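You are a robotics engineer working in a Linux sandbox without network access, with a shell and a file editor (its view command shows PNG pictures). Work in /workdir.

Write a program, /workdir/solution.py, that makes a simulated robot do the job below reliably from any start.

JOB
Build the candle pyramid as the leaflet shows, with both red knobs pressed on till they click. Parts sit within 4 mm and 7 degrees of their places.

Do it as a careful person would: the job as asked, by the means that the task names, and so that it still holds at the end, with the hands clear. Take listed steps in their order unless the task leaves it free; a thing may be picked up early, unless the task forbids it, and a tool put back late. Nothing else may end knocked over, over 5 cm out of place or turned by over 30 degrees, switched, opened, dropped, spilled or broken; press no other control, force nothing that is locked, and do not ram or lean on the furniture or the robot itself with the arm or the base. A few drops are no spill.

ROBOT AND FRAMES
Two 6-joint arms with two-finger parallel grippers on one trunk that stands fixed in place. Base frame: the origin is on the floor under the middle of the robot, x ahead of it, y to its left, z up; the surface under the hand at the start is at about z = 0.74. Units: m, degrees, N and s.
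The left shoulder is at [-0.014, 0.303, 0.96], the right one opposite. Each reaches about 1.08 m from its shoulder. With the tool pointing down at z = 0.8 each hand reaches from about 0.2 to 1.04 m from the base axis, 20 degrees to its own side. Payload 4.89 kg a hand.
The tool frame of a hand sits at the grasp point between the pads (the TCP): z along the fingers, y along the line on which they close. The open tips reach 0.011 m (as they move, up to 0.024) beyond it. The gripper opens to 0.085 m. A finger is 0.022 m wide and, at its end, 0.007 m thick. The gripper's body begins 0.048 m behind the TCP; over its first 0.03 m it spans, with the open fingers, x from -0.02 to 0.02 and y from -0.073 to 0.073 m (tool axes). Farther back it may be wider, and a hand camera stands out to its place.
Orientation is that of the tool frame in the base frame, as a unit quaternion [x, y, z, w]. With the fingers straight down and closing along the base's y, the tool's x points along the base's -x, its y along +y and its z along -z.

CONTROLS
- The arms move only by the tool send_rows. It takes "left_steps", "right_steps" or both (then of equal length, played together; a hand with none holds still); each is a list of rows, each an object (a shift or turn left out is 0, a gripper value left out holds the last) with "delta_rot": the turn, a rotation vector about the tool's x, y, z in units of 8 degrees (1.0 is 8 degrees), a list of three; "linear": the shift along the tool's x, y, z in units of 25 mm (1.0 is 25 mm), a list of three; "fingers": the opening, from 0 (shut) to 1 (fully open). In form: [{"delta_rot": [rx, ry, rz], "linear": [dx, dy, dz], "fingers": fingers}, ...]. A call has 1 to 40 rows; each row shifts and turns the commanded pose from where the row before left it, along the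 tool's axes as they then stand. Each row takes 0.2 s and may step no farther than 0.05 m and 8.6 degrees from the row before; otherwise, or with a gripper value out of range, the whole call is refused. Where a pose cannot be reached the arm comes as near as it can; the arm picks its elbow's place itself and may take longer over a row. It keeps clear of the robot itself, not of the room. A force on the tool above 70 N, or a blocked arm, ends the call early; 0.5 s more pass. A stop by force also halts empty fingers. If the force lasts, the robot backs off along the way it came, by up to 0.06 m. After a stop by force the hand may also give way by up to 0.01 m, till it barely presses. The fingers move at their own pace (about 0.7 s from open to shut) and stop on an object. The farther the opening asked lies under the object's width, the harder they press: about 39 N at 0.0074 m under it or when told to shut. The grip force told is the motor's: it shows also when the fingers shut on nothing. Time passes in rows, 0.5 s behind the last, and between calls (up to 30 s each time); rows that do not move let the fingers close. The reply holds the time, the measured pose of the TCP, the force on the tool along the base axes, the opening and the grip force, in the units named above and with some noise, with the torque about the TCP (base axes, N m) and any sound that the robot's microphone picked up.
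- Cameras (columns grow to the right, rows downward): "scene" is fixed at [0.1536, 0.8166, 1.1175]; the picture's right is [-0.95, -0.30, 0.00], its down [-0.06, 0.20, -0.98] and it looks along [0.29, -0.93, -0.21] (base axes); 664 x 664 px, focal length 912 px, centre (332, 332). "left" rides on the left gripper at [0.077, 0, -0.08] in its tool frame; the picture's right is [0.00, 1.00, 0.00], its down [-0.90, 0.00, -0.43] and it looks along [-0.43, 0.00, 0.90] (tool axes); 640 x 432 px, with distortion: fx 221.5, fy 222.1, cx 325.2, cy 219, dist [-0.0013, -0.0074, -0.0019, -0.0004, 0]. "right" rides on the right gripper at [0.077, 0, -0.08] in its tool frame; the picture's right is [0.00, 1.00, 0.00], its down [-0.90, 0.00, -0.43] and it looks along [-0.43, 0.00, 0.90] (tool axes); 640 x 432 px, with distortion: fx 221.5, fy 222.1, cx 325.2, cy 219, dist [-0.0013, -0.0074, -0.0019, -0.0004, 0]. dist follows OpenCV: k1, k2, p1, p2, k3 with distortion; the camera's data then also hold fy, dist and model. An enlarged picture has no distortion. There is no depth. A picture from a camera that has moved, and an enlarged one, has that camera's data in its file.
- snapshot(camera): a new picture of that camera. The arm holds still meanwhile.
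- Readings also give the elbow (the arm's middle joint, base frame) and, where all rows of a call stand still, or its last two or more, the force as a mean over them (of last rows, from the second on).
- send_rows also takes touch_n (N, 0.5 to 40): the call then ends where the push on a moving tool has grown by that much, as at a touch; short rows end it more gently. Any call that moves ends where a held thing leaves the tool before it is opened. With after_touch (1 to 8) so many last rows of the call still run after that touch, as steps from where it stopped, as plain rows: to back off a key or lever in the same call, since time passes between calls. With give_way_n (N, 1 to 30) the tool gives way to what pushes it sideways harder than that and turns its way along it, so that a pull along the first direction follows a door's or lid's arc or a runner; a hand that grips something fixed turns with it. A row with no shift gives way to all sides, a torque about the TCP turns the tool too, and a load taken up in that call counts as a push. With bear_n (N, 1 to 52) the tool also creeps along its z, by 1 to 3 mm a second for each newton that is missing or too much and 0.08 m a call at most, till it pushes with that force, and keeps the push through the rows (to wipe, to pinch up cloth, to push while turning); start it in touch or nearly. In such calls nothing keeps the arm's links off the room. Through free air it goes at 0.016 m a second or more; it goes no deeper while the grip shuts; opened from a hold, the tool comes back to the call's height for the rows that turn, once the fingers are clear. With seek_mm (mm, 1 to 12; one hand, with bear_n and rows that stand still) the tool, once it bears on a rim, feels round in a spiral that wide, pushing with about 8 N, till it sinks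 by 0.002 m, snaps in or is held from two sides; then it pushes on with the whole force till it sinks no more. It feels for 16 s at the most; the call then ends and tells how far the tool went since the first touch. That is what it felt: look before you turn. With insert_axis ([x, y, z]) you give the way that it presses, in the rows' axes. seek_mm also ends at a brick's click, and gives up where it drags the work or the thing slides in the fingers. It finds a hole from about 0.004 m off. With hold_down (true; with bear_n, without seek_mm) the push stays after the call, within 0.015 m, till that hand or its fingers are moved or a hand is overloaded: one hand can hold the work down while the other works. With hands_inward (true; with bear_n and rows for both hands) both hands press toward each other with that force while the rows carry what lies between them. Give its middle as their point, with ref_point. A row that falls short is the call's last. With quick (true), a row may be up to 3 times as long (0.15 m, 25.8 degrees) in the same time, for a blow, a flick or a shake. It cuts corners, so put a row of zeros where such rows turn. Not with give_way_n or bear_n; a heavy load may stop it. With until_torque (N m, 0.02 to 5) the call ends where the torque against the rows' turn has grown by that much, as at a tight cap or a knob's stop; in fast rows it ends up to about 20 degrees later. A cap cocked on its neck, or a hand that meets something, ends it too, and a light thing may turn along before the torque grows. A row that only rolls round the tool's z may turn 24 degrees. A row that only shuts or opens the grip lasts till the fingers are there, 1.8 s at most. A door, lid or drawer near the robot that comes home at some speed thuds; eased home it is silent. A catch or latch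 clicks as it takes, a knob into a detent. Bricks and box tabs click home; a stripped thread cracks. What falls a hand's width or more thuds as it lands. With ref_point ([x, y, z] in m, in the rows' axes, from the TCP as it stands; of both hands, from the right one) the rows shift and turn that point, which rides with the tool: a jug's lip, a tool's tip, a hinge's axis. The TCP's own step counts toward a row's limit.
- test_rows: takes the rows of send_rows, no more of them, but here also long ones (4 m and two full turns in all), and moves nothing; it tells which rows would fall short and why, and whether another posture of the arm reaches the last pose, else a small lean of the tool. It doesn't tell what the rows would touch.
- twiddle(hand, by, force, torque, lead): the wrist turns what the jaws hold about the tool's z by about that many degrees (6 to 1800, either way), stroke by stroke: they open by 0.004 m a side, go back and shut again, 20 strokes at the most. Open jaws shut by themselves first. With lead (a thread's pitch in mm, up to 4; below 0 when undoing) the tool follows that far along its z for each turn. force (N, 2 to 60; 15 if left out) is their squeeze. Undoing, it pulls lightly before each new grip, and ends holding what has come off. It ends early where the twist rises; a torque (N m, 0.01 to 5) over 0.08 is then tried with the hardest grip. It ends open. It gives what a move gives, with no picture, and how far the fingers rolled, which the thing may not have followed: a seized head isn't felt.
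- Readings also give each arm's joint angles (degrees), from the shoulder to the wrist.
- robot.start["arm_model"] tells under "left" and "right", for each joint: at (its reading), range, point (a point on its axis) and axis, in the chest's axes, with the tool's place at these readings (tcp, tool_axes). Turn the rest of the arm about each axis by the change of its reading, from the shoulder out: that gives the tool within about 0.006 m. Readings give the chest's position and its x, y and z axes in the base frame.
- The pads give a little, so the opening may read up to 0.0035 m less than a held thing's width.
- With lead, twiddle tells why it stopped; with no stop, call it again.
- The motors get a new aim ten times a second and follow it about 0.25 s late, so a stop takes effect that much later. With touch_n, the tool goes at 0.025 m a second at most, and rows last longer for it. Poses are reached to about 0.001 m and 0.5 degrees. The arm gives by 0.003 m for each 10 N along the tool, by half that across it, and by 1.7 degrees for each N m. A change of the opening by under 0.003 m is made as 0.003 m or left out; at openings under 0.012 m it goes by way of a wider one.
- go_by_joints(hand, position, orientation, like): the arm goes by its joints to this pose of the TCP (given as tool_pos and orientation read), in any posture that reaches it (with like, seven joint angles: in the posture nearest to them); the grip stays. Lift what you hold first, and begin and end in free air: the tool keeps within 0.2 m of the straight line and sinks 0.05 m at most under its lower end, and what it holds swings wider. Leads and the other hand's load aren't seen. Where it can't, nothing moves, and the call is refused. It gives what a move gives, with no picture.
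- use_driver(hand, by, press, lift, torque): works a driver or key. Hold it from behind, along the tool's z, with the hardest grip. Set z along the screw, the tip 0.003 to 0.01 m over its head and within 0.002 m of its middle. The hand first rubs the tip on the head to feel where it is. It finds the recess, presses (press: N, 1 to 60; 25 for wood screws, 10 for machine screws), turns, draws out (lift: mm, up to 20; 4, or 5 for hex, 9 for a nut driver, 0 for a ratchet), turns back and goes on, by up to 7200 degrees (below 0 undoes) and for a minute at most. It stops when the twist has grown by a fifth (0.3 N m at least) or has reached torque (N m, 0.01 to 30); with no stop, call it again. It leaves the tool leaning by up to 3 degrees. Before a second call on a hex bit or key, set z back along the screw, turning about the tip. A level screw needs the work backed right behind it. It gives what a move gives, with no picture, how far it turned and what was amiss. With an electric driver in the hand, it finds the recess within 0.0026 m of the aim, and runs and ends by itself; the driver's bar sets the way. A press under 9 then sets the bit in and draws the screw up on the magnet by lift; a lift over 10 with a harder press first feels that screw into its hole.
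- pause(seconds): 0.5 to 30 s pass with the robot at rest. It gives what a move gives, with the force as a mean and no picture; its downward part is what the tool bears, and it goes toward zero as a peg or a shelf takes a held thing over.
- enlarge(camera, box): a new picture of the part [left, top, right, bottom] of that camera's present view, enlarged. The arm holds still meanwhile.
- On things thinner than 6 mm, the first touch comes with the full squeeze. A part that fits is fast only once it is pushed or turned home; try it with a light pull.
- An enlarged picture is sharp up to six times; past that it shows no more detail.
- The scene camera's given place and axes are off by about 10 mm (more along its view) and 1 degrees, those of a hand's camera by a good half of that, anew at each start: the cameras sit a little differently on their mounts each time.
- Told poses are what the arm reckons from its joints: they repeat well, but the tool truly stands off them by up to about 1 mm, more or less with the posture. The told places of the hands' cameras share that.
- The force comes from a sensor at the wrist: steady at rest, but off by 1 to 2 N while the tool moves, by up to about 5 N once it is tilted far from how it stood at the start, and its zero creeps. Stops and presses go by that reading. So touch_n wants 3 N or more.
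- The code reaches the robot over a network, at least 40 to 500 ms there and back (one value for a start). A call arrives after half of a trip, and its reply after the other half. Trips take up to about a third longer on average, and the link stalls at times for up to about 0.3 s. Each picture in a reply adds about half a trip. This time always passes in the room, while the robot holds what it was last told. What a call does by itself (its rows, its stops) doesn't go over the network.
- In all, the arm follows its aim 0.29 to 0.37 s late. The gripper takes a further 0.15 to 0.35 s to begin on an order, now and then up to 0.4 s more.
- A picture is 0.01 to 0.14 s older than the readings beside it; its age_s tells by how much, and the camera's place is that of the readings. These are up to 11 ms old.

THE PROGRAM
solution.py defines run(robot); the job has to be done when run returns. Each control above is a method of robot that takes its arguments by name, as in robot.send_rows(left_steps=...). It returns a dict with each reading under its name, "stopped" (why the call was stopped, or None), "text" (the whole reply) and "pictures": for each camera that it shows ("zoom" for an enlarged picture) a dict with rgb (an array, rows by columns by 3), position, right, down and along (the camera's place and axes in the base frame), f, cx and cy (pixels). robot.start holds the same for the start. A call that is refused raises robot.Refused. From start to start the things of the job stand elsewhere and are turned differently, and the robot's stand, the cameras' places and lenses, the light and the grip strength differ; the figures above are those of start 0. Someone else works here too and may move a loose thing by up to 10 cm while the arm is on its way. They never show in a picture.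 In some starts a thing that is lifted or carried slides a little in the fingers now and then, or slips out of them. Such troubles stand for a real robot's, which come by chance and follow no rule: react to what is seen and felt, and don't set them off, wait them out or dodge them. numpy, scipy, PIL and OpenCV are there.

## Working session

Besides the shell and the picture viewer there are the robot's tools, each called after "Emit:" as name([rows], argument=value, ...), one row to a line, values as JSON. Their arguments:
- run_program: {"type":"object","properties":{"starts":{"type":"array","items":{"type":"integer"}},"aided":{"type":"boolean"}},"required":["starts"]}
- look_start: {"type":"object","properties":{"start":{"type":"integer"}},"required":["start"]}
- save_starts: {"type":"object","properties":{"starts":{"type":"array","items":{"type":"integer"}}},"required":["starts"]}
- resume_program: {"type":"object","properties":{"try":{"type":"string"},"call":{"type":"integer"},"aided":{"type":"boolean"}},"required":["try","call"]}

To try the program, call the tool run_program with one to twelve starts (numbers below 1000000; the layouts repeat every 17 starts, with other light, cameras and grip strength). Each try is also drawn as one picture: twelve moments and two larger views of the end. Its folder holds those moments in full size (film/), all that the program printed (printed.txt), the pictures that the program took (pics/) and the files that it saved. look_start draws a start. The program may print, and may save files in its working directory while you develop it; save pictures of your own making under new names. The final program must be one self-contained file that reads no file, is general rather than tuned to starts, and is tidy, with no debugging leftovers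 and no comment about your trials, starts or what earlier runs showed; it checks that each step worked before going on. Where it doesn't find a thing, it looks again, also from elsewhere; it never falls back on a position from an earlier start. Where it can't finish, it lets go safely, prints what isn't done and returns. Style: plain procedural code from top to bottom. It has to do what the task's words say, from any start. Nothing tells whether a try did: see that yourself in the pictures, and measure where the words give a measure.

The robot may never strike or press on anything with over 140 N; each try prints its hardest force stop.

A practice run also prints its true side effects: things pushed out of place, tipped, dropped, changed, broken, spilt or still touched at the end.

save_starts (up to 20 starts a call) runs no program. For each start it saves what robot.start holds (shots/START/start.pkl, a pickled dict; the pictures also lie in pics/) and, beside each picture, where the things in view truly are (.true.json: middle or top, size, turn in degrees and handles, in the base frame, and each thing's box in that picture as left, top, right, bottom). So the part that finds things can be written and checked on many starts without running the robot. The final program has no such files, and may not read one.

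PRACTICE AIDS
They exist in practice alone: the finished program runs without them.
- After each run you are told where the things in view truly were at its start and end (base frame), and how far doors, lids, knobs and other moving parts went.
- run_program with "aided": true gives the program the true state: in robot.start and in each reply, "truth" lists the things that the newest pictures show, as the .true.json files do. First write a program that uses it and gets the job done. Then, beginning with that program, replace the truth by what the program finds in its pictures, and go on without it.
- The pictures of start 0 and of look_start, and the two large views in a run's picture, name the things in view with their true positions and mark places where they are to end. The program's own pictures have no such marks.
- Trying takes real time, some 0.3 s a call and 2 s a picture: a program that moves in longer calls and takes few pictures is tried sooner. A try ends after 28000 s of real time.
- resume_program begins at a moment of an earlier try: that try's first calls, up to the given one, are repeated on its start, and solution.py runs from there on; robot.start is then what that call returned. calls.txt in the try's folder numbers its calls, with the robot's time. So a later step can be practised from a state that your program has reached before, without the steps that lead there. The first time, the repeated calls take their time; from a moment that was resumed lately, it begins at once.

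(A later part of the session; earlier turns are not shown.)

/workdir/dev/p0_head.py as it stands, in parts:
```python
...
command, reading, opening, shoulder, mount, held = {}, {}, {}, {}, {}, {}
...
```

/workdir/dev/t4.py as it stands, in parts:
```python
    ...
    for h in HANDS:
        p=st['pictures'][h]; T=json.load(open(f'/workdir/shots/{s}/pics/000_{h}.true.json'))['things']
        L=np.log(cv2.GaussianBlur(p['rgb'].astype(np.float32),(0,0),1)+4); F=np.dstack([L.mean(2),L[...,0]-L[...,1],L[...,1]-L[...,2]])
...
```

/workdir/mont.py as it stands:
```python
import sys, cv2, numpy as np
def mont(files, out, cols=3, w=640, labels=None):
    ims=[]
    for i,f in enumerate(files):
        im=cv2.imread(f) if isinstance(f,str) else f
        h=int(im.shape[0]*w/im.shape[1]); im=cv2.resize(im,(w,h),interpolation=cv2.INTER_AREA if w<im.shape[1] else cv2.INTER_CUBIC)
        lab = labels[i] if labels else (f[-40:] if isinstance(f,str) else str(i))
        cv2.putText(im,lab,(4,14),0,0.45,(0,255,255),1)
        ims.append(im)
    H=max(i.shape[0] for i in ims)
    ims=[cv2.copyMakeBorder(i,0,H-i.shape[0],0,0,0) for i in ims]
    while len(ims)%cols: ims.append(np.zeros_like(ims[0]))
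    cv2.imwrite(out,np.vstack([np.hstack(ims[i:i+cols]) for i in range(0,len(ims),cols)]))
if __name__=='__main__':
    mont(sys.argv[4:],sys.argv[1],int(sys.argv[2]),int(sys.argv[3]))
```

```bash
cd /workdir/dev && cat > a_head.py <<'EOF'
"""Build the candle pyramid: turntable, figures, candles, pillars, spindle, beam, knobs, vane wheel.

Poses are 4 x 4 matrices in the base frame, in metres; shapes are given in millimetres. A part's
frame lies in the middle of its lower end, with z along its axis.
"""
import itertools

import cv2
import numpy as np
from scipy import ndimage
from scipy.optimize import least_squares
from scipy.spatial import cKDTree
from scipy.spatial.transform import Rotation

MM = 0.001
X, Y, Z = np.eye(3)
HANDS = ('left', 'right')
SIDE = {'left': -1, 'right': 1}
TABLE, BOARD, BASE = 0.740, 0.758, 0.760
RED, GREEN, ORANGE, WHITE, BLACK, PALE, BRASS = range(7)

command, reading, shoulder, mount, table_colour, world = {}, {}, {}, {}, {}, {}
parts = []


class Trouble(Exception):
    """A step did not work out."""


# ---------------------------------------------------------------- geometry

def unit(v):
    v = np.asarray(v, float)
    return v / np.maximum(np.linalg.norm(v, axis=-1, keepdims=True), 1e-12)


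def turn(axis, degrees):
    x, y, z = unit(axis)
    cross, a = np.array([[0, -z, y], [z, 0, -x], [-y, x, 0]]), np.radians(degrees)
    return np.eye(3) + np.sin(a) * cross + (1 - np.cos(a)) * cross @ cross


def frame(position=(0, 0, 0), axes=np.eye(3)):
    pose = np.eye(4)
    pose[:3, :3], pose[:3, 3] = axes, position
    return pose


def shifted(pose, shift):
    return frame(pose[:3, 3] + shift, pose[:3, :3])


def nudged(pose, step):
    return pose @ frame(step[:3], Rotation.from_rotvec(step[3:]).as_matrix())


def inv(pose):
    return frame(-pose[:3, :3].T @ pose[:3, 3], pose[:3, :3].T)


def carry(pose, points):
    return np.asarray(points, float) @ pose[:3, :3].T + pose[:3, 3]


def heading(v):
    return np.degrees(np.arctan2(v[1], v[0]))


def toward(degrees):
    return np.array([np.cos(np.radians(degrees)), np.sin(np.radians(degrees)), 0])


def wrap(angle, period=360):
    return (angle + period / 2) % period - period / 2


def angle_between(a, b):
    return np.degrees(np.arccos(np.clip(unit(a) @ unit(b), -1, 1)))


def apart(a, b):
    """Distance between two poses, seen from above."""
    return np.linalg.norm((a - b)[:2, 3])


def pointing(yaw, lean=0.0, roll=0.0):
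    """Tool axes with the fingers down, leaning toward the heading yaw; the camera is behind them at roll 0."""
    return turn(Z, yaw) @ np.diag([-1.0, 1, -1]) @ turn(Y, -lean) @ turn(Z, roll)

EOF
cat > b_shapes.py <<'EOF'

# ---------------------------------------------------------------- shapes

def circle(x, y, z, radius, n=32):
    """Points and tangents of a level circle."""
    a = np.arange(n) * 2 * np.pi / n
    ring = np.column_stack([np.cos(a), np.sin(a), 0 * a])
    return np.hstack([[x, y, z] + radius * ring, ring[:, [1, 0, 2]] * [-1, 1, 0]])


def lines(corners, n=10, closed=True):
    """Points and tangents along the lines from corner to corner."""
    corners, t = np.asarray(corners, float), (np.arange(n)[:, None] + 0.5) / n
    ends = zip(corners if closed else corners[:-1], np.roll(corners, -1, 0))
    return np.vstack([np.hstack([a + (b - a) * t, np.tile(unit(b - a), (n, 1))]) for a, b in ends])


def rectangle(half_x, half_y, z):
    return [(half_x, half_y, z), (-half_x, half_y, z), (-half_x, -half_y, z), (half_x, -half_y, z)]


def regular(n, radius, z, first=0.0):
    return [radius * toward(first + 360 * k / n) + z * Z for k in range(n)]


def grid(*ranges, step=2.0):
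    axes = [np.linspace(a, b, int(np.ceil((b - a) / step)) + 1) for a, b in ranges]
    return np.stack(np.meshgrid(*axes), -1).reshape(-1, len(axes))


def box_skin(half_x, half_y, low, high, step=2.0):
    points = grid((-half_x, half_x), (-half_y, half_y), (low, high), step=step)
    return points[(abs(points[:, 0]) == half_x) | (abs(points[:, 1]) == half_y) | np.isin(points[:, 2], (low, high))]


def turned_skin(profile, step=2.0):
    corners = np.array([(0, profile[0][1]), *profile, (0, profile[-1][1])], float)
    rings = [np.linspace(a, b, int(np.linalg.norm(b - a) / step) + 2)[1:] for a, b in zip(corners, corners[1:])]
    return np.vstack([circle(0, 0, z, r, int(2 * np.pi * r / step) + 1)[:, :3] for r, z in np.vstack(rings)])


def turned_outline(profile, eye, creases=()):
    """Points and tangents of the outline that a turned shape shows to the eye, and of the creases at these heights."""
    profile = np.array([(0, profile[0][1]), *profile, (0, profile[-1][1])], float)
    along = unit(np.diff(profile, axis=0))
    normals, bearing, far = along[:, ::-1] * [1, -1], np.arctan2(eye[1], eye[0]), np.hypot(eye[0], eye[1])
    spacing = max(1.0, (profile[-1, 1] - profile[0, 1]) / 70)
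    curves = []
    for i, (nr, nz) in enumerate(normals):
        (r, z), end = profile[i], profile[i + 1]
        grazing = (nr * r - nz * (eye[2] - z)) / max(nr * far, 1e-9)
        n = int(np.linalg.norm(end - profile[i]) / spacing)
        if abs(grazing) < 1 and n:
            line = profile[i] + (end - profile[i]) * (np.arange(n)[:, None] + 0.5) / n
            for a in bearing + np.arccos(grazing) * np.array([1, -1]):
                plane = np.array([[np.cos(a), np.sin(a), 0], Z])
                curves.append(np.hstack([line @ plane, np.tile(along[i] @ plane, (n, 1))]))
        if i:
            ring = circle(0, 0, z, r, int(np.clip(6 * r / spacing, 32, 64)))
            below, above = ((ring[:, :2] @ eye[:2] / r - r) * m[0] + (eye[2] - z) * m[1] > 0 for m in normals[i - 1:i + 1])
            bulges = normals[i - 1] @ along[i] < 0
            curves.append(ring[(below != above) & bulges | (below | above) & (z in creases)])
    return unhidden(np.vstack(curves), profile, eye)


def unhidden(curves, profile, eye):
    """Those points of the curves that the turned shape does not hide from the eye."""
    profile = np.array(profile, float)
    ray = curves[:, None, :3] + unit(eye - curves[:, :3])[:, None] * np.geomspace(0.7, 120, 40)[:, None]
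    radius = np.interp(ray[..., 2], profile[:, 1] + 1e-4 * np.arange(len(profile)), profile[:, 0], left=0, right=0)
    return curves[~(np.hypot(ray[..., 0], ray[..., 1]) < radius - 0.1).any(1)]


def facing(curves, eye):
    """Tells where the outer side of an anticlockwise level curve faces the eye."""
    return (np.cross(curves[:, 3:], Z) * (eye - curves[:, :3])).sum(1) > 0


CUPS = [(51, 51), (-51, 51), (-51, -51), (51, -51)]
POSTS = [(70, 0), (-70, 0)]
NICHES = [(0, 33), (0, -33)]
PEG = [(3, 0), (4, 1.3), (4, 7)]
PROFILE = {
    'tree': PEG + [(9, 7), (9, 12), (13, 12), (13, 21), (8, 28), (11, 28), (11, 33), (5, 41), (7.5, 41), (1, 55)],
    'snowman': PEG + [(9, 7), (10, 10), (12.5, 14), (12.5, 22), (10.5, 26.3), (7.5, 29), (8.5, 30.5), (7.3, 32),
                      (8.5, 34.5), (9, 37.7), (8.1, 40.8), (6.2, 43.6), (9, 43.6), (9, 45.5), (6, 45.5), (6, 53)],
    'candle': [(5.8, 0), (7, 2.2), (7, 57), (2, 63), (0.65, 63), (0.65, 69)],
    'pillar': [(3.7, 0), (4.85, 1.8), (4.85, 10), (9, 10), (9, 21), (7.5, 25.6), (9, 31.5), (7.5, 37.5), (9, 43), (9, 75),
               (7.5, 80), (9, 85), (9, 110), (4, 110), (4, 130), (2.7, 132)],
    'spindle': [(3, 0), (4, 1.5), (4, 138.5), (3, 140)],
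    'turntable': [(8.6, 0), (10, 2), (10, 10), (49, 10), (49, 19), (11, 19), (11, 38), (10, 39)],
    'knob': [(8, 0), (11, 4), (12, 9), (11, 14), (9, 18), (3, 21)],
    'wheel': [(14, 0), (14, 20), (9, 22), (9, 38.7), (7.7, 40)]}
CREASES = {'tree': (12,), 'snowman': (29, 32)}
VANE = [(15, -2.8, 8.4), (77, -12.5, 1.9), (82, 0, 10.6), (77, 12.5, 19.3), (15, 2.8, 12.6)]
PLATE = {'small board': (110, 80), 'large board': (150, 130)}
LEAFLET = np.array([(0, 210, 2), (0, -210, 2), (148.5, -210, 259.2), (148.5, 210, 259.2)])


def outline(kind, eye):
    """Points (mm) and tangents of the edges that a thing shows to an eye at this place in its frame."""
    if kind == 'base':
        rings = [(x, y, 1.4, 14.9, 7.6) for x, y in CUPS] + [(0, 0, 2.2, 21.9, 10.7)]
        outer, inner = (np.vstack([circle(*ring[:3], ring[k]) for ring in rings]) for k in (3, 4))
        return np.vstack([outer[~facing(outer, eye)], inner[facing(inner, eye)], lines(regular(8, 99.55, 0, 22.5), 14),
                          *[circle(x, y, 0, 5.15) for x, y in POSTS]])
    if kind in PLATE:
        return lines(rectangle(*PLATE[kind], 0), 40)
    if kind == 'leaflet':
        return lines(LEAFLET, 40)
    if kind == 'beam':
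        top, low = lines(rectangle(85, 12, 12), 24), lines(rectangle(85, 12, 0), 24)
        return np.vstack([top[~facing(top, eye)], low[facing(low, eye)], *[circle(x, 0, 12, 4.8) for x in (-70, 0, 70)]])
    if kind == 'turntable':
        hub = PROFILE[kind][5:]
        disc = np.vstack([lines(regular(16, 50, 19), 5), *[circle(x, y, 19, 4.5) for x, y in NICHES]])
        return np.vstack([turned_outline(hub, eye, (19,)), circle(0, 0, 39, 4.5), unhidden(disc, hub, eye)])
    curves = turned_outline(PROFILE[kind], eye, CREASES.get(kind, ()))
    if kind == 'wheel':
        vanes = np.vstack([lines(np.array(VANE) @ turn(Z, 36 * k).T, 4, closed=False) for k in range(10)])
        return np.vstack([curves[curves[:, 2] > 15], unhidden(vanes, PROFILE[kind], eye)])
    return curves


def make_skin(kind):
    """Points (m) all over a thing's surface."""
    if kind == 'base':
        points = grid((-92, 92), (-92, 92), (1, 1), step=2.5)
        rim = [lines(regular(8, 99.55, z, 22.5), 32)[:, :3] for z in (0, -4, -8, -12, -16)]
        return np.vstack([points[abs(points[:, :2]).sum(1) < 130], *rim]) * MM
    if kind in PLATE:
        points = box_skin(*PLATE[kind], -18, 0, 2.5)
        return points[points[:, 2] > -18] * MM
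    if kind == 'leaflet':
        return (LEAFLET[1] + grid((0, 1), (0, 1), step=0.015) @ (LEAFLET[[0, 2]] - LEAFLET[1])) * MM
    if kind == 'beam':
        return box_skin(85, 12, 0, 12) * MM
    points = turned_skin(PROFILE[kind])
    if kind == 'wheel':
        vane = np.vstack([np.linspace(VANE[0], VANE[1], 20) * (1 - t) + np.linspace(VANE[4], VANE[3], 20) * t
                          for t in np.linspace(0, 1, 7)] + [VANE])
        points = np.vstack([points] + [vane @ turn(Z, 36 * k).T for k in range(10)])
    return points * MM


SKIN = {kind: make_skin(kind) for kind in [*PROFILE, *PLATE, 'beam', 'base', 'leaflet']}
CAMERA = frame([0.077, 0, -0.0796], np.column_stack([Y, unit([-0.9028, 0, -0.43]), unit([-0.43, 0, 0.9028])]))


def finger_reach(width):
    """How far the finger tips stand beyond the TCP at this opening."""
    return np.interp(width, [0.008, 0.026, 0.038, 0.060, 0.085], [0.024, 0.0232, 0.022, 0.018, 0.011])


def hand_balls(width):
    """The gripper as balls (x, y, z, radius) in the tool frame."""
    half, tip = width / 2 / MM, finger_reach(width) / MM
    finger = [(x, half + 3.5, tip - z, 3.5) for x in (-7.5, -2.5, 2.5, 7.5) for z in (3.5, 8, 13, 20, 27, 34)]
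    finger += [(x, half + 9.5, tip - z, 4) for x in (-4, 4) for z in (10.5, 17, 24, 31, 38)]
    for x, t in itertools.product((-10, 10), np.linspace(0, 1, 5)):
        finger += [(x, half + 8 + t * (6 - half), tip - 45 - t * (tip + 36), 8),
                   (x, half + 23 + t * (37 - 0.8 * half), tip - 53 - t * (35 + 0.3 * half), 9)]
    finger += [(x, y, -z, 15) for x in (-4, 4) for y, z in ((9, 63), (28, 82), (12, 88))]
    body = [(0, 0, -z, 40) for z in (128, 150, 175, 200)] + [(*(24 * toward(a))[:2], -116, 15) for a in range(0, 360, 45)]
    body += [(82, 0, -102, 21), (52, 0, -116, 12), (-44, 0, -96, 21), (-44, 0, -114, 21)]
    return np.vstack([finger, np.multiply(finger, [1, -1, 1, 1]), body]) * MM

EOF
cat > c_arm.py <<'EOF'

# ---------------------------------------------------------------- the arms

def posture(hand, pose):
    """The arm's swing and its wrist's pitch, bend and roll at a tool pose, its stretch, and the lower links as balls."""
    side, (x, _, z, tcp) = SIDE[hand], pose[:3].T
    wrist = tcp - 0.242 * z
    out = wrist - shoulder[hand]
    swing = heading(out) - side * np.degrees(np.arcsin(min(1, 0.134 / np.hypot(out[0], out[1]))))
    ahead, across = toward(swing), toward(swing + 90)
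    link = unit([z[1] * across[2] - z[2] * across[1], z[2] * across[0], z[0] * across[1] - z[1] * across[0]])
    far, high = (out - 0.1 * link) @ ahead, (out - 0.1 * link)[2]
    stretch = np.hypot(far, high)
    pitch = np.degrees(np.arctan2(-link[2], link @ ahead))
    roll = side * np.degrees(np.arctan2(pose[:3, 1] @ link, -x @ link))
    angles = np.array([swing, pitch, angle_between(side * z, across), roll])
    slope = np.arctan2(high, far) - np.arccos(np.clip((stretch ** 2 + 0.392 ** 2 - 0.425 ** 2) / (0.784 * stretch), -1, 1))
    joint, forearm = wrist - 0.1 * link, np.cos(slope) * ahead + np.sin(slope) * Z
    centres = [wrist, wrist + 0.03 * link, joint, joint - side * 0.06 * across]
    centres += [joint - side * 0.127 * across - t * forearm for t in (0, 0.08, 0.16, 0.24)]
    return angles, stretch, np.column_stack([centres, np.full(len(centres), 0.058)])


def posture_axes(hand, angles):
    swing, pitch, bend, roll = angles
    return turn(Z, swing) @ turn(Y, pitch) @ turn(X, SIDE[hand] * (90 - bend)) @ pointing(0, 0, SIDE[hand] * roll)


def reachable(hand, pose, spare=0.0):
    (swing, pitch, bend, roll), stretch, _ = posture(hand, pose)
    return (0.28 + spare < stretch < 0.810 - spare and abs(swing) < 75 and abs(pitch) < 80 and 25 < bend < 155
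            and abs(roll) < 173 - 500 * spare)


def note(reply):
    for hand in HANDS:
        axes = Rotation.from_quat(reply[hand + '_orientation']).as_matrix()
        reading[hand] = dict(pose=frame(reply[hand + '_tool_pos'], axes), width=reply[hand + '_gripper_width'],
                             force=np.array(reply[hand + '_contact_force']))
    return reply


def route(hand, start, goal, step=0.04):
    """Poses along the straight line from start to goal, with the wrist's joints turning evenly."""
    a, b = posture(hand, start)[0], posture(hand, goal)[0]
    n = int(np.linalg.norm((goal - start)[:3, 3]) / step) + 1
    while True:
        poses = [frame(start[:3, 3] + (goal - start)[:3, 3] * t, posture_axes(hand, a + (b - a) * t))
                 for t in np.arange(1, n + 1) / n]
        widest = max(np.arccos(min(1, ((p * q)[:3, :3].sum() - 1) / 2)) for p, q in zip([start] + poses, poses))
        if widest < np.radians(8.4):
            return poses
        n = max(n + 1, int(n * widest / np.radians(8.4)))


def send(robot, hand, poses, width=None, rest=0, **options):
    """Runs the tool through the poses, then through so many rows of rest."""
    rows, last = [], command[hand]
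    for pose in poses:
        step = inv(last) @ pose
        rows.append({'linear': (step[:3, 3] / 0.025).tolist(),
                     'delta_rot': (Rotation.from_matrix(step[:3, :3]).as_rotvec(degrees=True) / 8).tolist()})
        last = pose
    rows += [{'linear': [0, 0, 0]} for _ in range(rest)]
    if width is not None:
        rows[0]['fingers'] = min(1.0, width / 0.085)
    for first in range(0, len(rows), 40):
        reply = note(robot.send_rows(**{hand + '_steps': rows[first:first + 40]}, **options))
        if reply['stopped']:
            break
    command[hand] = reading[hand]['pose'] if reply['stopped'] or 'bear_n' in options else last
    return reply


def go(robot, hand, goal, step=0.04, **options):
    return send(robot, hand, route(hand, command[hand], goal, step), **options)

EOF
cat > d_see.py <<'EOF'

# ---------------------------------------------------------------- pictures

def as_view(hand, picture):
    tool = reading[hand]['pose']
    return dict(hand=hand, tool=tool, camera=tool @ mount[hand], width=reading[hand]['width'], f=picture['f'],
                centre=np.array([picture['cx'], picture['cy']]) - 0.5,
                image=cv2.GaussianBlur(picture['rgb'].astype(np.float32), (0, 0), 0.7) + 8)


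def project(view, points):
    local = carry(inv(view['camera']), points)
    return view['centre'] + view['f'] * local[..., :2] / np.maximum(local[..., 2:], 0.01)


def look(robot, hand, points=None, margin=0.012):
    """An undistorted picture from a hand's camera: all of its view, or enlarged on these points."""
    lens = robot.start['pictures'][hand]
    low, high = np.zeros(2), np.array(lens['rgb'].shape[1::-1], float)
    if points is not None:
        local = carry(inv(reading[hand]['pose'] @ mount[hand]), points)
        local = local[local[:, 2] > 0.03]
        pixels = np.array([lens['cx'], lens['cy']]) + lens['f'] * local[:, :2] / local[:, 2:]
        pad = lens['f'] * margin / np.median(local[:, 2])
        low, high = np.clip(pixels.min(0) - pad, low, high - 60), np.clip(pixels.max(0) + pad, low + 60, high)
    box = [int(low[0]), int(low[1]), int(high[0]), int(high[1])]
    return as_view(hand, robot.enlarge(camera=hand, box=box)['pictures']['zoom'])


def aimed(point, distance, axes):
    """The tool pose with these axes whose camera looks at the point from this far."""
    return frame(point - axes @ (distance * CAMERA[:3, 2] + CAMERA[:3, 3]), axes)


def sample(image, pixels):
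    flat = pixels.reshape(-1, pixels.shape[-2], 2).astype(np.float32)
    values = cv2.remap(image, flat, None, cv2.INTER_LINEAR, borderMode=cv2.BORDER_REPLICATE)
    return values.reshape(pixels.shape[:-1] + image.shape[2:])


def depth_map(view, others=()):
    """How near the view's own gripper and the other things are, at a quarter of the picture's size."""
    balls = hand_balls(view['width'])
    balls[:, :3] = carry(view['tool'], balls[:, :3])
    skins = [carry(thing['pose'], SKIN[thing['kind']][::2]) for thing in others]
    balls = np.vstack([balls] + [np.column_stack([skin, np.full(len(skin), 2 * MM)]) for skin in skins])
    depth, pixels = carry(inv(view['camera']), balls[:, :3])[:, 2], project(view, balls[:, :3]) / 4
    size = view['f'] * balls[:, 3] / np.maximum(depth, 0.01) / 4
    near = np.full((view['image'].shape[0] // 4 + 1, view['image'].shape[1] // 4 + 1), 9, np.float32)
    shown = np.flatnonzero((depth > 0.04) & (abs(pixels - np.divide(near.shape[::-1], 2)).max(1) < 100 + size))
    for i in shown[np.argsort(-depth[shown])]:
        cv2.circle(near, (round(pixels[i, 0]), round(pixels[i, 1])), int(size[i] + 1), float(depth[i]), -1)
    return near


def in_sight(view, near, points):
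    pixels, depth = project(view, points), carry(inv(view['camera']), points)[:, 2]
    inside = (pixels > 5).all(1) & (pixels < np.subtract(view['image'].shape[1::-1], 6)).all(1) & (depth > 0.04)
    cells = np.where(inside[:, None], pixels / 4 + 0.5, 0).astype(int)
    return inside & (near[cells[:, 1], cells[:, 0]] > depth - 0.004)


# ---------------------------------------------------------------- fitting a shape to the edges in pictures

MIX = np.array([[1 / 3, 1 / 3, 1 / 3], [2, -2, 0], [0, 1.5, -1.5]], np.float32)


def edge_profiles(view, pixels, normals, reach):
    """Offsets along each normal, and how sharply brightness and colour change there."""
    offsets = np.arange(-np.ceil(reach) - 3, np.ceil(reach) + 3.1, 0.5)
    line, along = pixels[:, None] + offsets[:, None] * normals[:, None], normals[:, None, ::-1] * [1, -1]
    profile = np.mean([sample(view['image'], line + k * along) for k in (-1.5, 0, 1.5)], axis=0)
    slope = 2 * ndimage.gaussian_filter1d(profile, 1.5, axis=1, order=1) / ndimage.gaussian_filter1d(profile, 8, axis=1)
    return offsets, np.linalg.norm(slope @ MIX.T, axis=2)


def contour(kind, pose, view, near, anchor):
    """The visible edge points of a thing, their pixels and normals, and their shift for a nudge of the anchor."""
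    curves = outline(kind, carry(inv(pose), view['camera'][:3, 3]) / MM)
    points = carry(pose, curves[:, :3] * MM)
    shown = in_sight(view, near, points)
    points, tangents = points[shown], curves[shown, 3:] @ pose[:3, :3].T
    pixels = project(view, points)
    normals = unit(project(view, points + 1e-4 * tangents) - pixels)[:, ::-1] * [1, -1]
    moves = [np.tile(axis, (len(points), 1)) for axis in anchor[:3, :3].T]
    moves += [np.cross(axis, points - anchor[:3, 3]) for axis in anchor[:3, :3].T]
    slopes = np.column_stack([((project(view, points + 1e-5 * m) - pixels) * normals).sum(1) / 1e-5 for m in moves])
    return pixels, normals, slopes


def edge_peaks(offsets, strength, reach):
    """For each profile the offset and strength of the sharpest edge near its middle."""
    rated = np.sqrt(strength) * np.exp(-0.5 * (offsets / reach) ** 2)
    crest = (strength[:, 1:-1] > strength[:, :-2]) & (strength[:, 1:-1] >= strength[:, 2:])
    best, rows = (rated[:, 1:-1] * crest).argmax(1) + 1, np.arange(len(strength))
    a, b, c = (strength[rows, best + k] for k in (-1, 0, 1))
    return offsets[best] + 0.25 * np.clip((c - a) / np.maximum(2 * b - a - c, 1e-9), -1, 1), b


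def fit(kind, pose, views, slack, anchor=None, others=()):
    """Moves a thing's pose onto the edges in the views; returns it and the share of its outline that was found.

    slack is how far off the pose may be, in mm along and degrees about the axes of the anchor.
    """
    anchor = pose if anchor is None else anchor
    sigma, local = np.r_[np.multiply(slack[:3], MM), np.radians(slack[3:])] + 1e-7, inv(anchor) @ pose
    nears = [depth_map(view, others) for view in views]

    def contours(step):
        moved = nudged(anchor, step)
        found = [(view, *contour(kind, moved @ local, view, near, moved)) for view, near in zip(views, nears)]
        return [c for c in found if len(c[1]) >= 8]

    def refine(step, reaches):
        share = 0.0
        for reach in reaches:
            found = contours(step)
            if not found:
                return 0.0, step
            peaks = [edge_peaks(*edge_profiles(view, pixels, normals, reach), reach) for view, pixels, normals, _ in found]
            (miss, strength), slopes = np.hstack(peaks), np.vstack([c[3] for c in found])
            trust, change = np.clip((strength - 0.012) / 0.03, 0, 1), np.zeros(6)
            for _ in range(4):
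                weight = trust / (1 + ((miss - slopes @ change) / (0.3 * reach)) ** 2) ** 2 / 4
                normal = slopes.T @ (weight[:, None] * slopes) + np.diag(sigma ** -2)
                change = np.linalg.solve(normal, slopes.T @ (weight * miss) - step / sigma ** 2)
            step, share = step + change, np.mean(trust * (abs(miss - slopes @ change) < 1.0))
        return share, step

    # Many random poses are rated on the edge profiles, and the best few are refined.
    trials, rating = np.random.default_rng(0).normal(size=(3000, 6)) * sigma, np.zeros(3000)
    trials[0], blur = 0, 1.5
    for view, pixels, normals, slopes in contours(np.zeros(6)):
        shifts = trials @ slopes.T
        reach = min(60, np.percentile(abs(shifts), 99) + 2)
        offsets, strength = edge_profiles(view, pixels, normals, reach)
        blur = max(blur, reach / 10)
        strength = ndimage.maximum_filter1d(np.minimum(strength, 0.08), int(reach / 5) + 1, axis=1)
        cells = np.clip(np.round((shifts - offsets[0]) * 2), 0, len(offsets) - 1).astype(int)
        rating += ndimage.gaussian_filter1d(strength, reach / 10 + 1, axis=1)[np.arange(len(pixels)), cells].sum(1)
    starts = [trials[0], *trials[np.argsort(-rating)[:4]]]
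    step = max((refine(start, (2 * blur, 1.4 * blur, blur, 2)) for start in starts), key=lambda result: result[0])[1]
    share, step = refine(step, (2, 1.5, 1.5))
    return nudged(anchor, step) @ local, share

EOF
cat > e_find.py <<'EOF'

# ---------------------------------------------------------------- finding things by their colours

CELL = 0.0025


def tints(image):
    """Log brightness, red over green, and green over blue."""
    r, g, b = cv2.split(np.log(image))
    return cv2.merge([(r + g + b) / 3, r - g, g - b])


def learn_table_colour(view):
    """The table is the commonest pale, warm colour in a picture of it."""
    tint = tints(view['image'])[:260:2, ::2].reshape(-1, 3)
    tint = tint[(tint[:, 0] > np.percentile(tint[:, 0], 35)) & (tint[:, 2] > 0.09) & (tint[:, 2] < 0.22)]
    colour = np.median(tint, 0)
    for _ in range(5):
        colour = np.median(tint[(abs(tint - colour) < [0.3, 0.03, 0.035]).all(1)], 0)
    table_colour[view['hand']] = colour


def colours(view):
    """For each pixel how much it is of each of the colours, and last whether the gripper leaves it free."""
    if 'colours' not in view:
        light, red, yellow = cv2.split(tints(view['image']) - table_colour[view['hand']])

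        def over(value, low, high):
            return np.clip((value - low) / (high - low), 0, 1)
        free = cv2.erode(np.uint8(depth_map(view) > 1), np.ones((3, 3), np.uint8))
        free = cv2.resize(free, None, fx=4, fy=4)[:light.shape[0], :light.shape[1]]
        layers = [over(red - yellow, 0.2, 0.5) * over(red, 0.25, 0.45),
                  over(red, -0.15, -0.35),
                  over(red, 0.08, 0.15) * over(yellow, 0.08, 0.17) * over(red - yellow, 0.3, 0.15),
                  over(red + yellow, -0.04, -0.12) * over(red, -0.25, -0.15) * over(light, -0.75, -0.45),
                  over(light, -0.6, -1.0) * over(abs(red + 0.08), 0.3, 0.2) * over(yellow, 0.05, -0.05),
                  over(yellow, 0.04, 0.1) * over(red, 0.15, 0.1) * over(red, -0.1, -0.02) * over(yellow, 0.45, 0.35),
                  over(yellow - red, 0.3, 0.5) * over(red, -0.15, -0.05), np.ones_like(red)]
        view['colours'] = cv2.merge([np.float32(layer * free) for layer in layers])
    return view['colours']


def atlas(views, centre, half):
    """A square of the table, on which level slices through the views are drawn as they are needed."""
    return dict(views=views, corner=np.subtract(centre[:2], half), size=int(2 * half / CELL), slices={})


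def level_slice(chart, z):
    """The colours that the views show, on average, at each point of the chart at this height."""
    level = round(z / 0.004)
    if level not in chart['slices']:
        total = np.zeros((chart['size'], chart['size'], 8), np.float32)
        for view in chart['views']:
            back = inv(view['camera'])
            lens = np.array([[view['f'], 0, view['centre'][0]], [0, view['f'], view['centre'][1]], [0, 0, 1]])
            plane = lens @ np.column_stack([back[:3, 1] * CELL, back[:3, 0] * CELL, carry(back, [*chart['corner'], level * 0.004])])
            steps = np.arange(chart['size'])
            depth = np.float32(plane[2, 2] + plane[2, 0] * steps + plane[2, 1] * steps[:, None])
            seen = cv2.warpPerspective(colours(view), plane, total.shape[:2], flags=cv2.INTER_LINEAR | cv2.WARP_INVERSE_MAP)
            total += seen * (depth > 0.05)[..., None]
        chart['slices'][level] = np.uint8(255 * total[..., :7] / (total[..., 7:] + 0.2)).transpose(2, 0, 1).copy()
    return chart['slices'][level]


def marks(points, colour, weight):
    """Points (mm) of a pattern that should have a colour, or with a weight below zero should not."""
    return [(*point[:3], colour, weight / len(points)) for point in points]


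def match(chart, pattern, attitudes, count=1, spacing=0.02):
    """The best places for a pattern of marks in any of the attitudes, as (score, pose), best first."""
    pattern, size = np.array(pattern), chart['size']
    best, which = np.zeros((size, size), np.float32), np.zeros((size, size), int)
    for k, attitude in enumerate(attitudes):
        score = np.zeros((size, size), np.float32)
        for point, (colour, weight) in zip(carry(attitude, pattern[:, :3] * MM), pattern[:, 3:]):
            i, j = np.round(point[:2] / CELL).astype(int)
            layer = level_slice(chart, max(point[2], TABLE))[int(colour), max(i, 0):size + min(i, 0), max(j, 0):size + min(j, 0)]
            score[max(-i, 0):size - max(i, 0), max(-j, 0):size - max(j, 0)] += np.float32(weight / 255) * layer
        which[score > best] = k
        best = np.maximum(best, score)
    found = []
    for _ in range(count):
        i, j = np.unravel_index(best.argmax(), best.shape)
        found.append((float(best[i, j]), shifted(attitudes[which[i, j]], [*(chart['corner'] + CELL * np.array([i, j])), 0])))
        cv2.circle(best, (int(j), int(i)), int(spacing / CELL), 0, -1)
    return found


def find_base(views, others=()):
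    """The base's pose as these views show it, or None."""
    chart = atlas(views, [0.6, 0], 0.6)
    rim = regular(8, 82, 0, 22.5)
    rough = marks(rim + regular(4, 62, 0, 90), ORANGE, 1) + marks(regular(16, 118, -20), ORANGE, -1)
    score, pose = match(chart, rough, [frame(BASE * Z)])[0]
    if score < 0.3:
        return None
    cups = [(x + dx, y + dy, 1) for x, y in CUPS for dx, dy, _ in regular(4, 11, 0)]
    pattern = marks(cups, BRASS, 1) + marks([(0, 72, 0), (0, -72, 0), (82, 0, 0), (-82, 0, 0)], ORANGE, 0.3)
    score, pose = match(atlas(views, pose[:3, 3], 0.12), pattern, [frame(BASE * Z, turn(Z, a)) for a in range(0, 90, 3)])[0]
    fits = [fit('base', pose @ frame(axes=turn(Z, a)), views, (3, 3, 3, 0.3, 0.3, 1.5), others=others) for a in (0, 90)]
    holes = [sum(np.mean(sample(view['image'], project(view, carry(p, np.pad(POSTS, ((0, 0), (0, 1))) * MM))[None])) for view in views)
             for p, _ in fits]
    pose, share = fits[np.argmin(holes)]
    return pose if share > 0.3 else None

EOF
cat > f_start.py <<'EOF'

# ---------------------------------------------------------------- getting ready

def wake(robot):
    note(robot.start)
    parts.clear()
    world.clear()
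    for hand in HANDS:
        command[hand], mount[hand] = reading[hand]['pose'], CAMERA
        shoulder[hand] = np.add(robot.start['chest position'], robot.start['arm_model'][hand]['point'][0])


def fly(robot, hand, goal, **options):
    """Goes to a pose over the top of everything on the table."""
    start = command[hand]
    rise = 0.3 * apart(start, goal)
    middle = route(hand, start, goal, 10)
    top = max(start[2, 3], goal[2, 3])
    ends = [frame([*p[:2, 3], min(top, p[2, 3] + 0.2)], p[:3, :3]) for p in (start, goal)]
    poses = route(hand, start, goal)
    return send(robot, hand, poses, rest=2, **options)


def parking(hand):
    swing = np.clip(heading(world['base'][:3, 3] - shoulder[hand]) - 65 * SIDE[hand], -55, 30)
    return frame([*(shoulder[hand] + 0.42 * toward(swing))[:2], 1.06], pointing(swing))


def calibrate(robot, hand):
    """Looks at the base from several sides and works out how the camera really sits on the hand."""
    middle, seen = world['base'][:3, 3], []
    yaw = heading(middle - shoulder[hand]) - 9 * SIDE[hand]
    for roll, lean, distance in ((0, 25, 0.34), (-80, 0, 0.27), (-150, 0, 0.30), (0, -15, 0.24), (80, 0, 0.27), (150, 10, 0.30)):
        poses = [aimed(middle, distance + extra, pointing(yaw, lean + more, roll)) for more in (0, 10, 20, 30, 40) for extra in (0, 0.04, 0.08)]
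        poses = [p for p in poses if reachable(hand, p, 0.01) and p[2, 3] > 0.925]
        if not poses:
            continue
        fly(robot, hand, poses[0])
        view = look(robot, hand, carry(world['base'], SKIN['base']), 0.02)
        pose = find_base([view])
        if pose is None:
            continue
        pose, share = fit('base', pose, [view], (1, 1, 2, 0.7, 0.7, 0.3))
        if abs(wrap(heading(pose[:3, 0]) - heading(world['base'][:3, 0]))) > 90:
            pose = pose @ frame(axes=turn(Z, 180))
        seen.append((view['tool'], inv(view['camera']) @ pose))
        world['base'] = pose
        log('cal', hand, roll, poses[0][:3, 3], pose[:3, 3], share)
    if len(seen) < 3:
        raise Trouble(f'the {hand} camera could not be calibrated')
    level = frame([*world['base'][:2, 3], BASE], turn(Z, heading(world['base'][:3, 0])))

    def misfit(x):
        base = nudged(level, np.r_[x[6:9], 0, 0, x[9]])
        errors = [inv(base) @ tool @ nudged(CAMERA, x[:6]) @ local for tool, local in seen]
        errors = [np.r_[e[:3, 3] / 0.00015, Rotation.from_matrix(e[:3, :3]).as_rotvec(degrees=True) / [0.12, 0.12, 0.06]] for e in errors]
        return np.r_[np.ravel(errors), x[:3] / 0.007, x[3:6] / 0.01, x[8] / 0.0005]
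    result = least_squares(misfit, np.zeros(10), loss='soft_l1', f_scale=2, x_scale='jac')
    mount[hand], world['base'] = nudged(CAMERA, result.x[:6]), nudged(level, np.r_[result.x[6:9], 0, 0, result.x[9]])
    log('mount', hand, result.x[:3] / MM, np.degrees(result.x[3:6]), world['base'][:3, 3], heading(world['base'][:3, 0]), np.sqrt(np.mean(result.fun ** 2)))


def overview(robot, hand):
    """Whole pictures from above this hand's side of the base."""
    middle, views = world['base'][:3, 3], []
    back = heading(-middle)
    for angle, far in ((0, 0.2), (50, 0.3), (100, 0.3), (130, 0.14)):
        spot = np.r_[(middle + far * toward(back + SIDE[hand] * angle))[:2], 1.03]
        yaw = heading(spot - shoulder[hand]) - 10 * SIDE[hand]
        poses = [frame(spot - pull * toward(yaw), pointing(yaw, lean)) for pull, lean in ((0, -10), (0, 0), (0.04, 5), (0.1, 10), (0.16, 15))]
        poses = [p for p in poses if reachable(hand, p, 0.01)]
        if poses:
            fly(robot, hand, poses[0])
            views.append(look(robot, hand))
    return views

EOF
cat > dev.py <<'EOF'

import pickle, time, os
np.set_printoptions(precision=4, suppress=True, linewidth=200)
T0 = [time.time(), 0.0, 0]
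def log(*a):
    print(f'[{T0[1]:.0f}|{time.time()-T0[0]:.0f}]', *[round(float(x), 4) if isinstance(x, (float, np.floating)) else x for x in a], flush=True)
_as_view, _note = as_view, note
def note(reply):
    T0[1] = reply['time']; return _note(reply)
def as_view(hand, picture):
    v = _as_view(hand, picture); T0[2] += 1; v['n'] = T0[2]
    d = {k: x for k, x in v.items() if k != 'image'}
    d.update(world={k: x for k, x in world.items() if isinstance(x, np.ndarray) and x.shape == (4, 4)}, parts=[{k: x for k, x in p.items()} for p in parts], table=dict(table_colour), time=T0[1])
    cv2.imwrite(f'v{T0[2]:03d}.png', picture['rgb'][:, :, ::-1]); pickle.dump(d, open(f'v{T0[2]:03d}.pkl', 'wb'))
    return v
EOF
cat > ex4.py <<'EOF'
def run(robot):
    wake(robot)
    views = [look(robot, hand) for hand in HANDS]
    for view in views:
        learn_table_colour(view)
    found = [find_base([view]) for view in views]
    log(table_colour, [None if f is None else f[:3, 3] for f in found])
    world['base'] = [f for f in found if f is not None][0]
    fly(robot, 'left', parking('left'))
    for hand in ('right', 'left'):
        calibrate(robot, hand)
        log('overview', hand, [v['n'] for v in overview(robot, hand)])
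        fly(robot, hand, parking(hand))
    pickle.dump(dict(mount=mount, base=world['base'], table=table_colour, shoulder=shoulder), open('state.pkl', 'wb'))
EOF
cat > off.py <<'EOF'
import glob,sys,pickle,json,time
for _f in sorted(glob.glob('/workdir/dev/[a-k]_*.py')): exec(compile(open(_f).read(),_f,'exec'))
np.set_printoptions(precision=4,suppress=True,linewidth=200)
def log(*a): print(*[round(float(x),4) if isinstance(x,(float,np.floating)) else x for x in a])
shoulder.update(left=np.array([.06,.42,.96]),right=np.array([.06,-.42,.96])); mount.update(left=CAMERA,right=CAMERA)
def load(run,n):
    f=glob.glob(f'/workdir/runs/{run}/v{n:03d}.pkl')[0]
    d=pickle.load(open(f,'rb')); d['rgb']=cv2.imread(f[:-4]+'.png')[:,:,::-1].copy()
    d['image']=cv2.GaussianBlur(d['rgb'].astype(np.float32),(0,0),0.7)+8
    return d
def draw(view,pts,im=None,col=(0,255,0),scale=1):
    if im is None: im=cv2.resize(view['rgb'][:,:,::-1],None,fx=scale,fy=scale,interpolation=cv2.INTER_CUBIC)
    for u in project(view,pts): cv2.circle(im,tuple(np.round(((u+.5)*scale-.5)*16).astype(int).clip(-99999,99999).tolist()),12,col,-1,cv2.LINE_AA,4)
    return im
def overlay(view,kind,pose,im=None,col=(255,255,0),scale=1,others=()):
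    P=carry(pose,outline(kind,carry(inv(pose),view['camera'][:3,3])/MM)[:,:3]*MM)
    return draw(view,P[in_sight(view,depth_map(view,others),P)],im,col,scale)
def truth(s):
    T={}
    for c in ('scene','left','right'):
        for t in json.load(open(f'/workdir/shots/{s%17}/pics/000_{c}.true.json'))['things']: T[(t['name'],tuple(t['centre']))]=t
    return list(T.values())
sys.path.append('/workdir')
from mont import mont
EOF
cat > t5.py <<'EOF'
exec(open('/workdir/dev/off.py').read())
ims=[]
for s in list(range(17))+[17,19,25,36,1002,5007]:
    st=pickle.load(open(f'/workdir/shots/{s}/start.pkl','rb')); note(st); B=[t for t in truth(s) if 'base' in t['name']][0]
    print(s,end=' ')
    for h in HANDS:
        p=dict(st['pictures'][h]); K=np.array([[p['f'],0,p['cx']],[0,p['fy'],p['cy']],[0,0,1]]); K2=K.copy(); K2[1,1]=p['f']
        p['rgb']=cv2.undistort(p['rgb'],K,np.array(p['dist']),None,K2)
        v=as_view(h,p); v['rgb']=p['rgb']; learn_table_colour(v); t=time.time(); b=find_base([v])
        print(table_colour[h].round(2),None if b is None else (((b[:3,3]-B['centre'])*1000-[0,0,9]).round().tolist(),round(wrap(heading(b[:3,0])-B['yaw'],180))),f'{time.time()-t:.1f}',end=' | ')
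        if s in (8,5):
            c=colours(v); pal=np.array([[0,0,255],[0,200,0],[0,130,255],[255,255,255],[255,0,0],[90,160,160],[0,255,255]])
            ims+=[p['rgb'][:,:,::-1].copy(),np.uint8(np.clip(c[...,:7]@pal+(1-c[...,7:])*70,0,255))]
    print()
mont(ims,'/workdir/v/a.png',4,480)
EOF
python3 t5.py
```

```text
0 [5.11 0.12 0.17] ([-5.0, -2.0, -0.0], 0) 0.2 | [4.95 0.11 0.17] ([7.0, 8.0, 1.0], 0) 0.2 | 
1 [4.84 0.13 0.17] ([-6.0, -4.0, 0.0], 1) 0.2 | [5.07 0.07 0.14] ([8.0, -4.0, -1.0], 0) 0.2 | 
2 [4.89 0.09 0.15] ([-2.0, 14.0, -3.0], 0) 0.2 | [4.91 0.07 0.14] ([-4.0, 14.0, 1.0], 0) 0.2 | 
3 [4.96 0.1  0.15] ([3.0, -11.0, 0.0], -1) 0.2 | [5.02 0.13 0.17] ([-5.0, -1.0, -1.0], 1) 0.2 | 
4 [5.   0.11 0.16] ([-4.0, 6.0, -1.0], 0) 0.2 | [4.98 0.06 0.16] ([5.0, -6.0, -2.0], 1) 0.2 | 
5 [4.95 0.06 0.15] ([-3.0, -4.0, 0.0], 1) 0.2 | [4.89 0.09 0.16] ([6.0, 2.0, 0.0], 1) 0.2 | 
6 [4.86 0.1  0.17] ([-0.0, 8.0, -4.0], 0) 0.2 | [4.91 0.09 0.16] ([2.0, -1.0, -2.0], 0) 0.2 | 
7 [5.06 0.06 0.13] ([6.0, -12.0, 1.0], -1) 0.2 | [5.05 0.08 0.13] ([-6.0, -10.0, -1.0], 0) 0.2 | 
8 [4.85 0.18 0.21] ([1.0, -3.0, -1.0], 1) 0.2 | [5.   0.1  0.16] ([7.0, -7.0, -2.0], -1) 0.2 | 
9 [4.91 0.1  0.14] ([-4.0, -1.0, -3.0], 1) 0.2 | [5.03 0.1  0.12] ([7.0, -5.0, -1.0], 0) 0.2 | 
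10 [4.86 0.09 0.16] ([3.0, 8.0, -2.0], 0) 0.2 | [ 4.83 -0.01  0.11] ([-2.0, 3.0, 3.0], 0) 0.2 | 
11 [4.89 0.09 0.16] ([-5.0, -2.0, -1.0], 1) 0.2 | [5.06 0.08 0.14] ([-5.0, 0.0, 2.0], 0) 0.2 | 
12 [4.95 0.11 0.14] ([-5.0, 8.0, -2.0], -1) 0.2 | [4.96 0.12 0.15] ([-1.0, 5.0, 2.0], 1) 0.2 | 
13 [5.1  0.1  0.14] ([3.0, -7.0, 3.0], 1) 0.2 | [4.89 0.1  0.16] ([6.0, 5.0, 1.0], -1) 0.2 | 
14 [5.01 0.09 0.14] ([6.0, -1.0, -0.0], 1) 0.2 | [5.08 0.08 0.12] ([10.0, -7.0, -1.0], 0) 0.2 | 
15 [4.87 0.08 0.13] ([1.0, -24.0, 1.0], 1) 0.2 | [5.01 0.1  0.17] ([-2.0, 2.0, -2.0], 1) 0.2 | 
16 [4.91 0.1  0.14] ([11.0, -13.0, 1.0], 0) 0.2 | [4.98 0.11 0.18] ([-1.0, 3.0, 2.0], 0) 0.2 | 
17 [5.1  0.1  0.13] ([-1.0, 3.0, 2.0], 0) 0.2 | [4.9  0.05 0.12] ([5.0, -1.0, -2.0], -1) 0.2 | 
19 [4.94 0.08 0.13] ([8.0, -1.0, 0.0], -1) 0.2 | [4.87 0.09 0.15] ([1.0, 0.0, -2.0], 0) 0.2 | 
25 [4.76 0.1  0.17] ([3.0, 8.0, -2.0], 1) 0.2 | [4.96 0.09 0.16] ([2.0, -4.0, -1.0], -1) 0.2 | 
36 [4.97 0.1  0.17] ([-5.0, 2.0, -1.0], 0) 0.2 | [4.93 0.11 0.17] ([1.0, 4.0, -1.0], 0) 0.2 | 
1002 [4.84 0.09 0.14] ([1.0, 6.0, -2.0], 0) 0.2 | [4.89 0.07 0.1 ] ([4.0, 2.0, 1.0], 0) 0.2 | 
5007 [4.96 0.07 0.11] ([-9.0, -1.0, -1.0], 1) 0.2 | [4.86 0.03 0.1 ] ([-1.0, 1.0, -1.0], -1) 0.2 | 
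```

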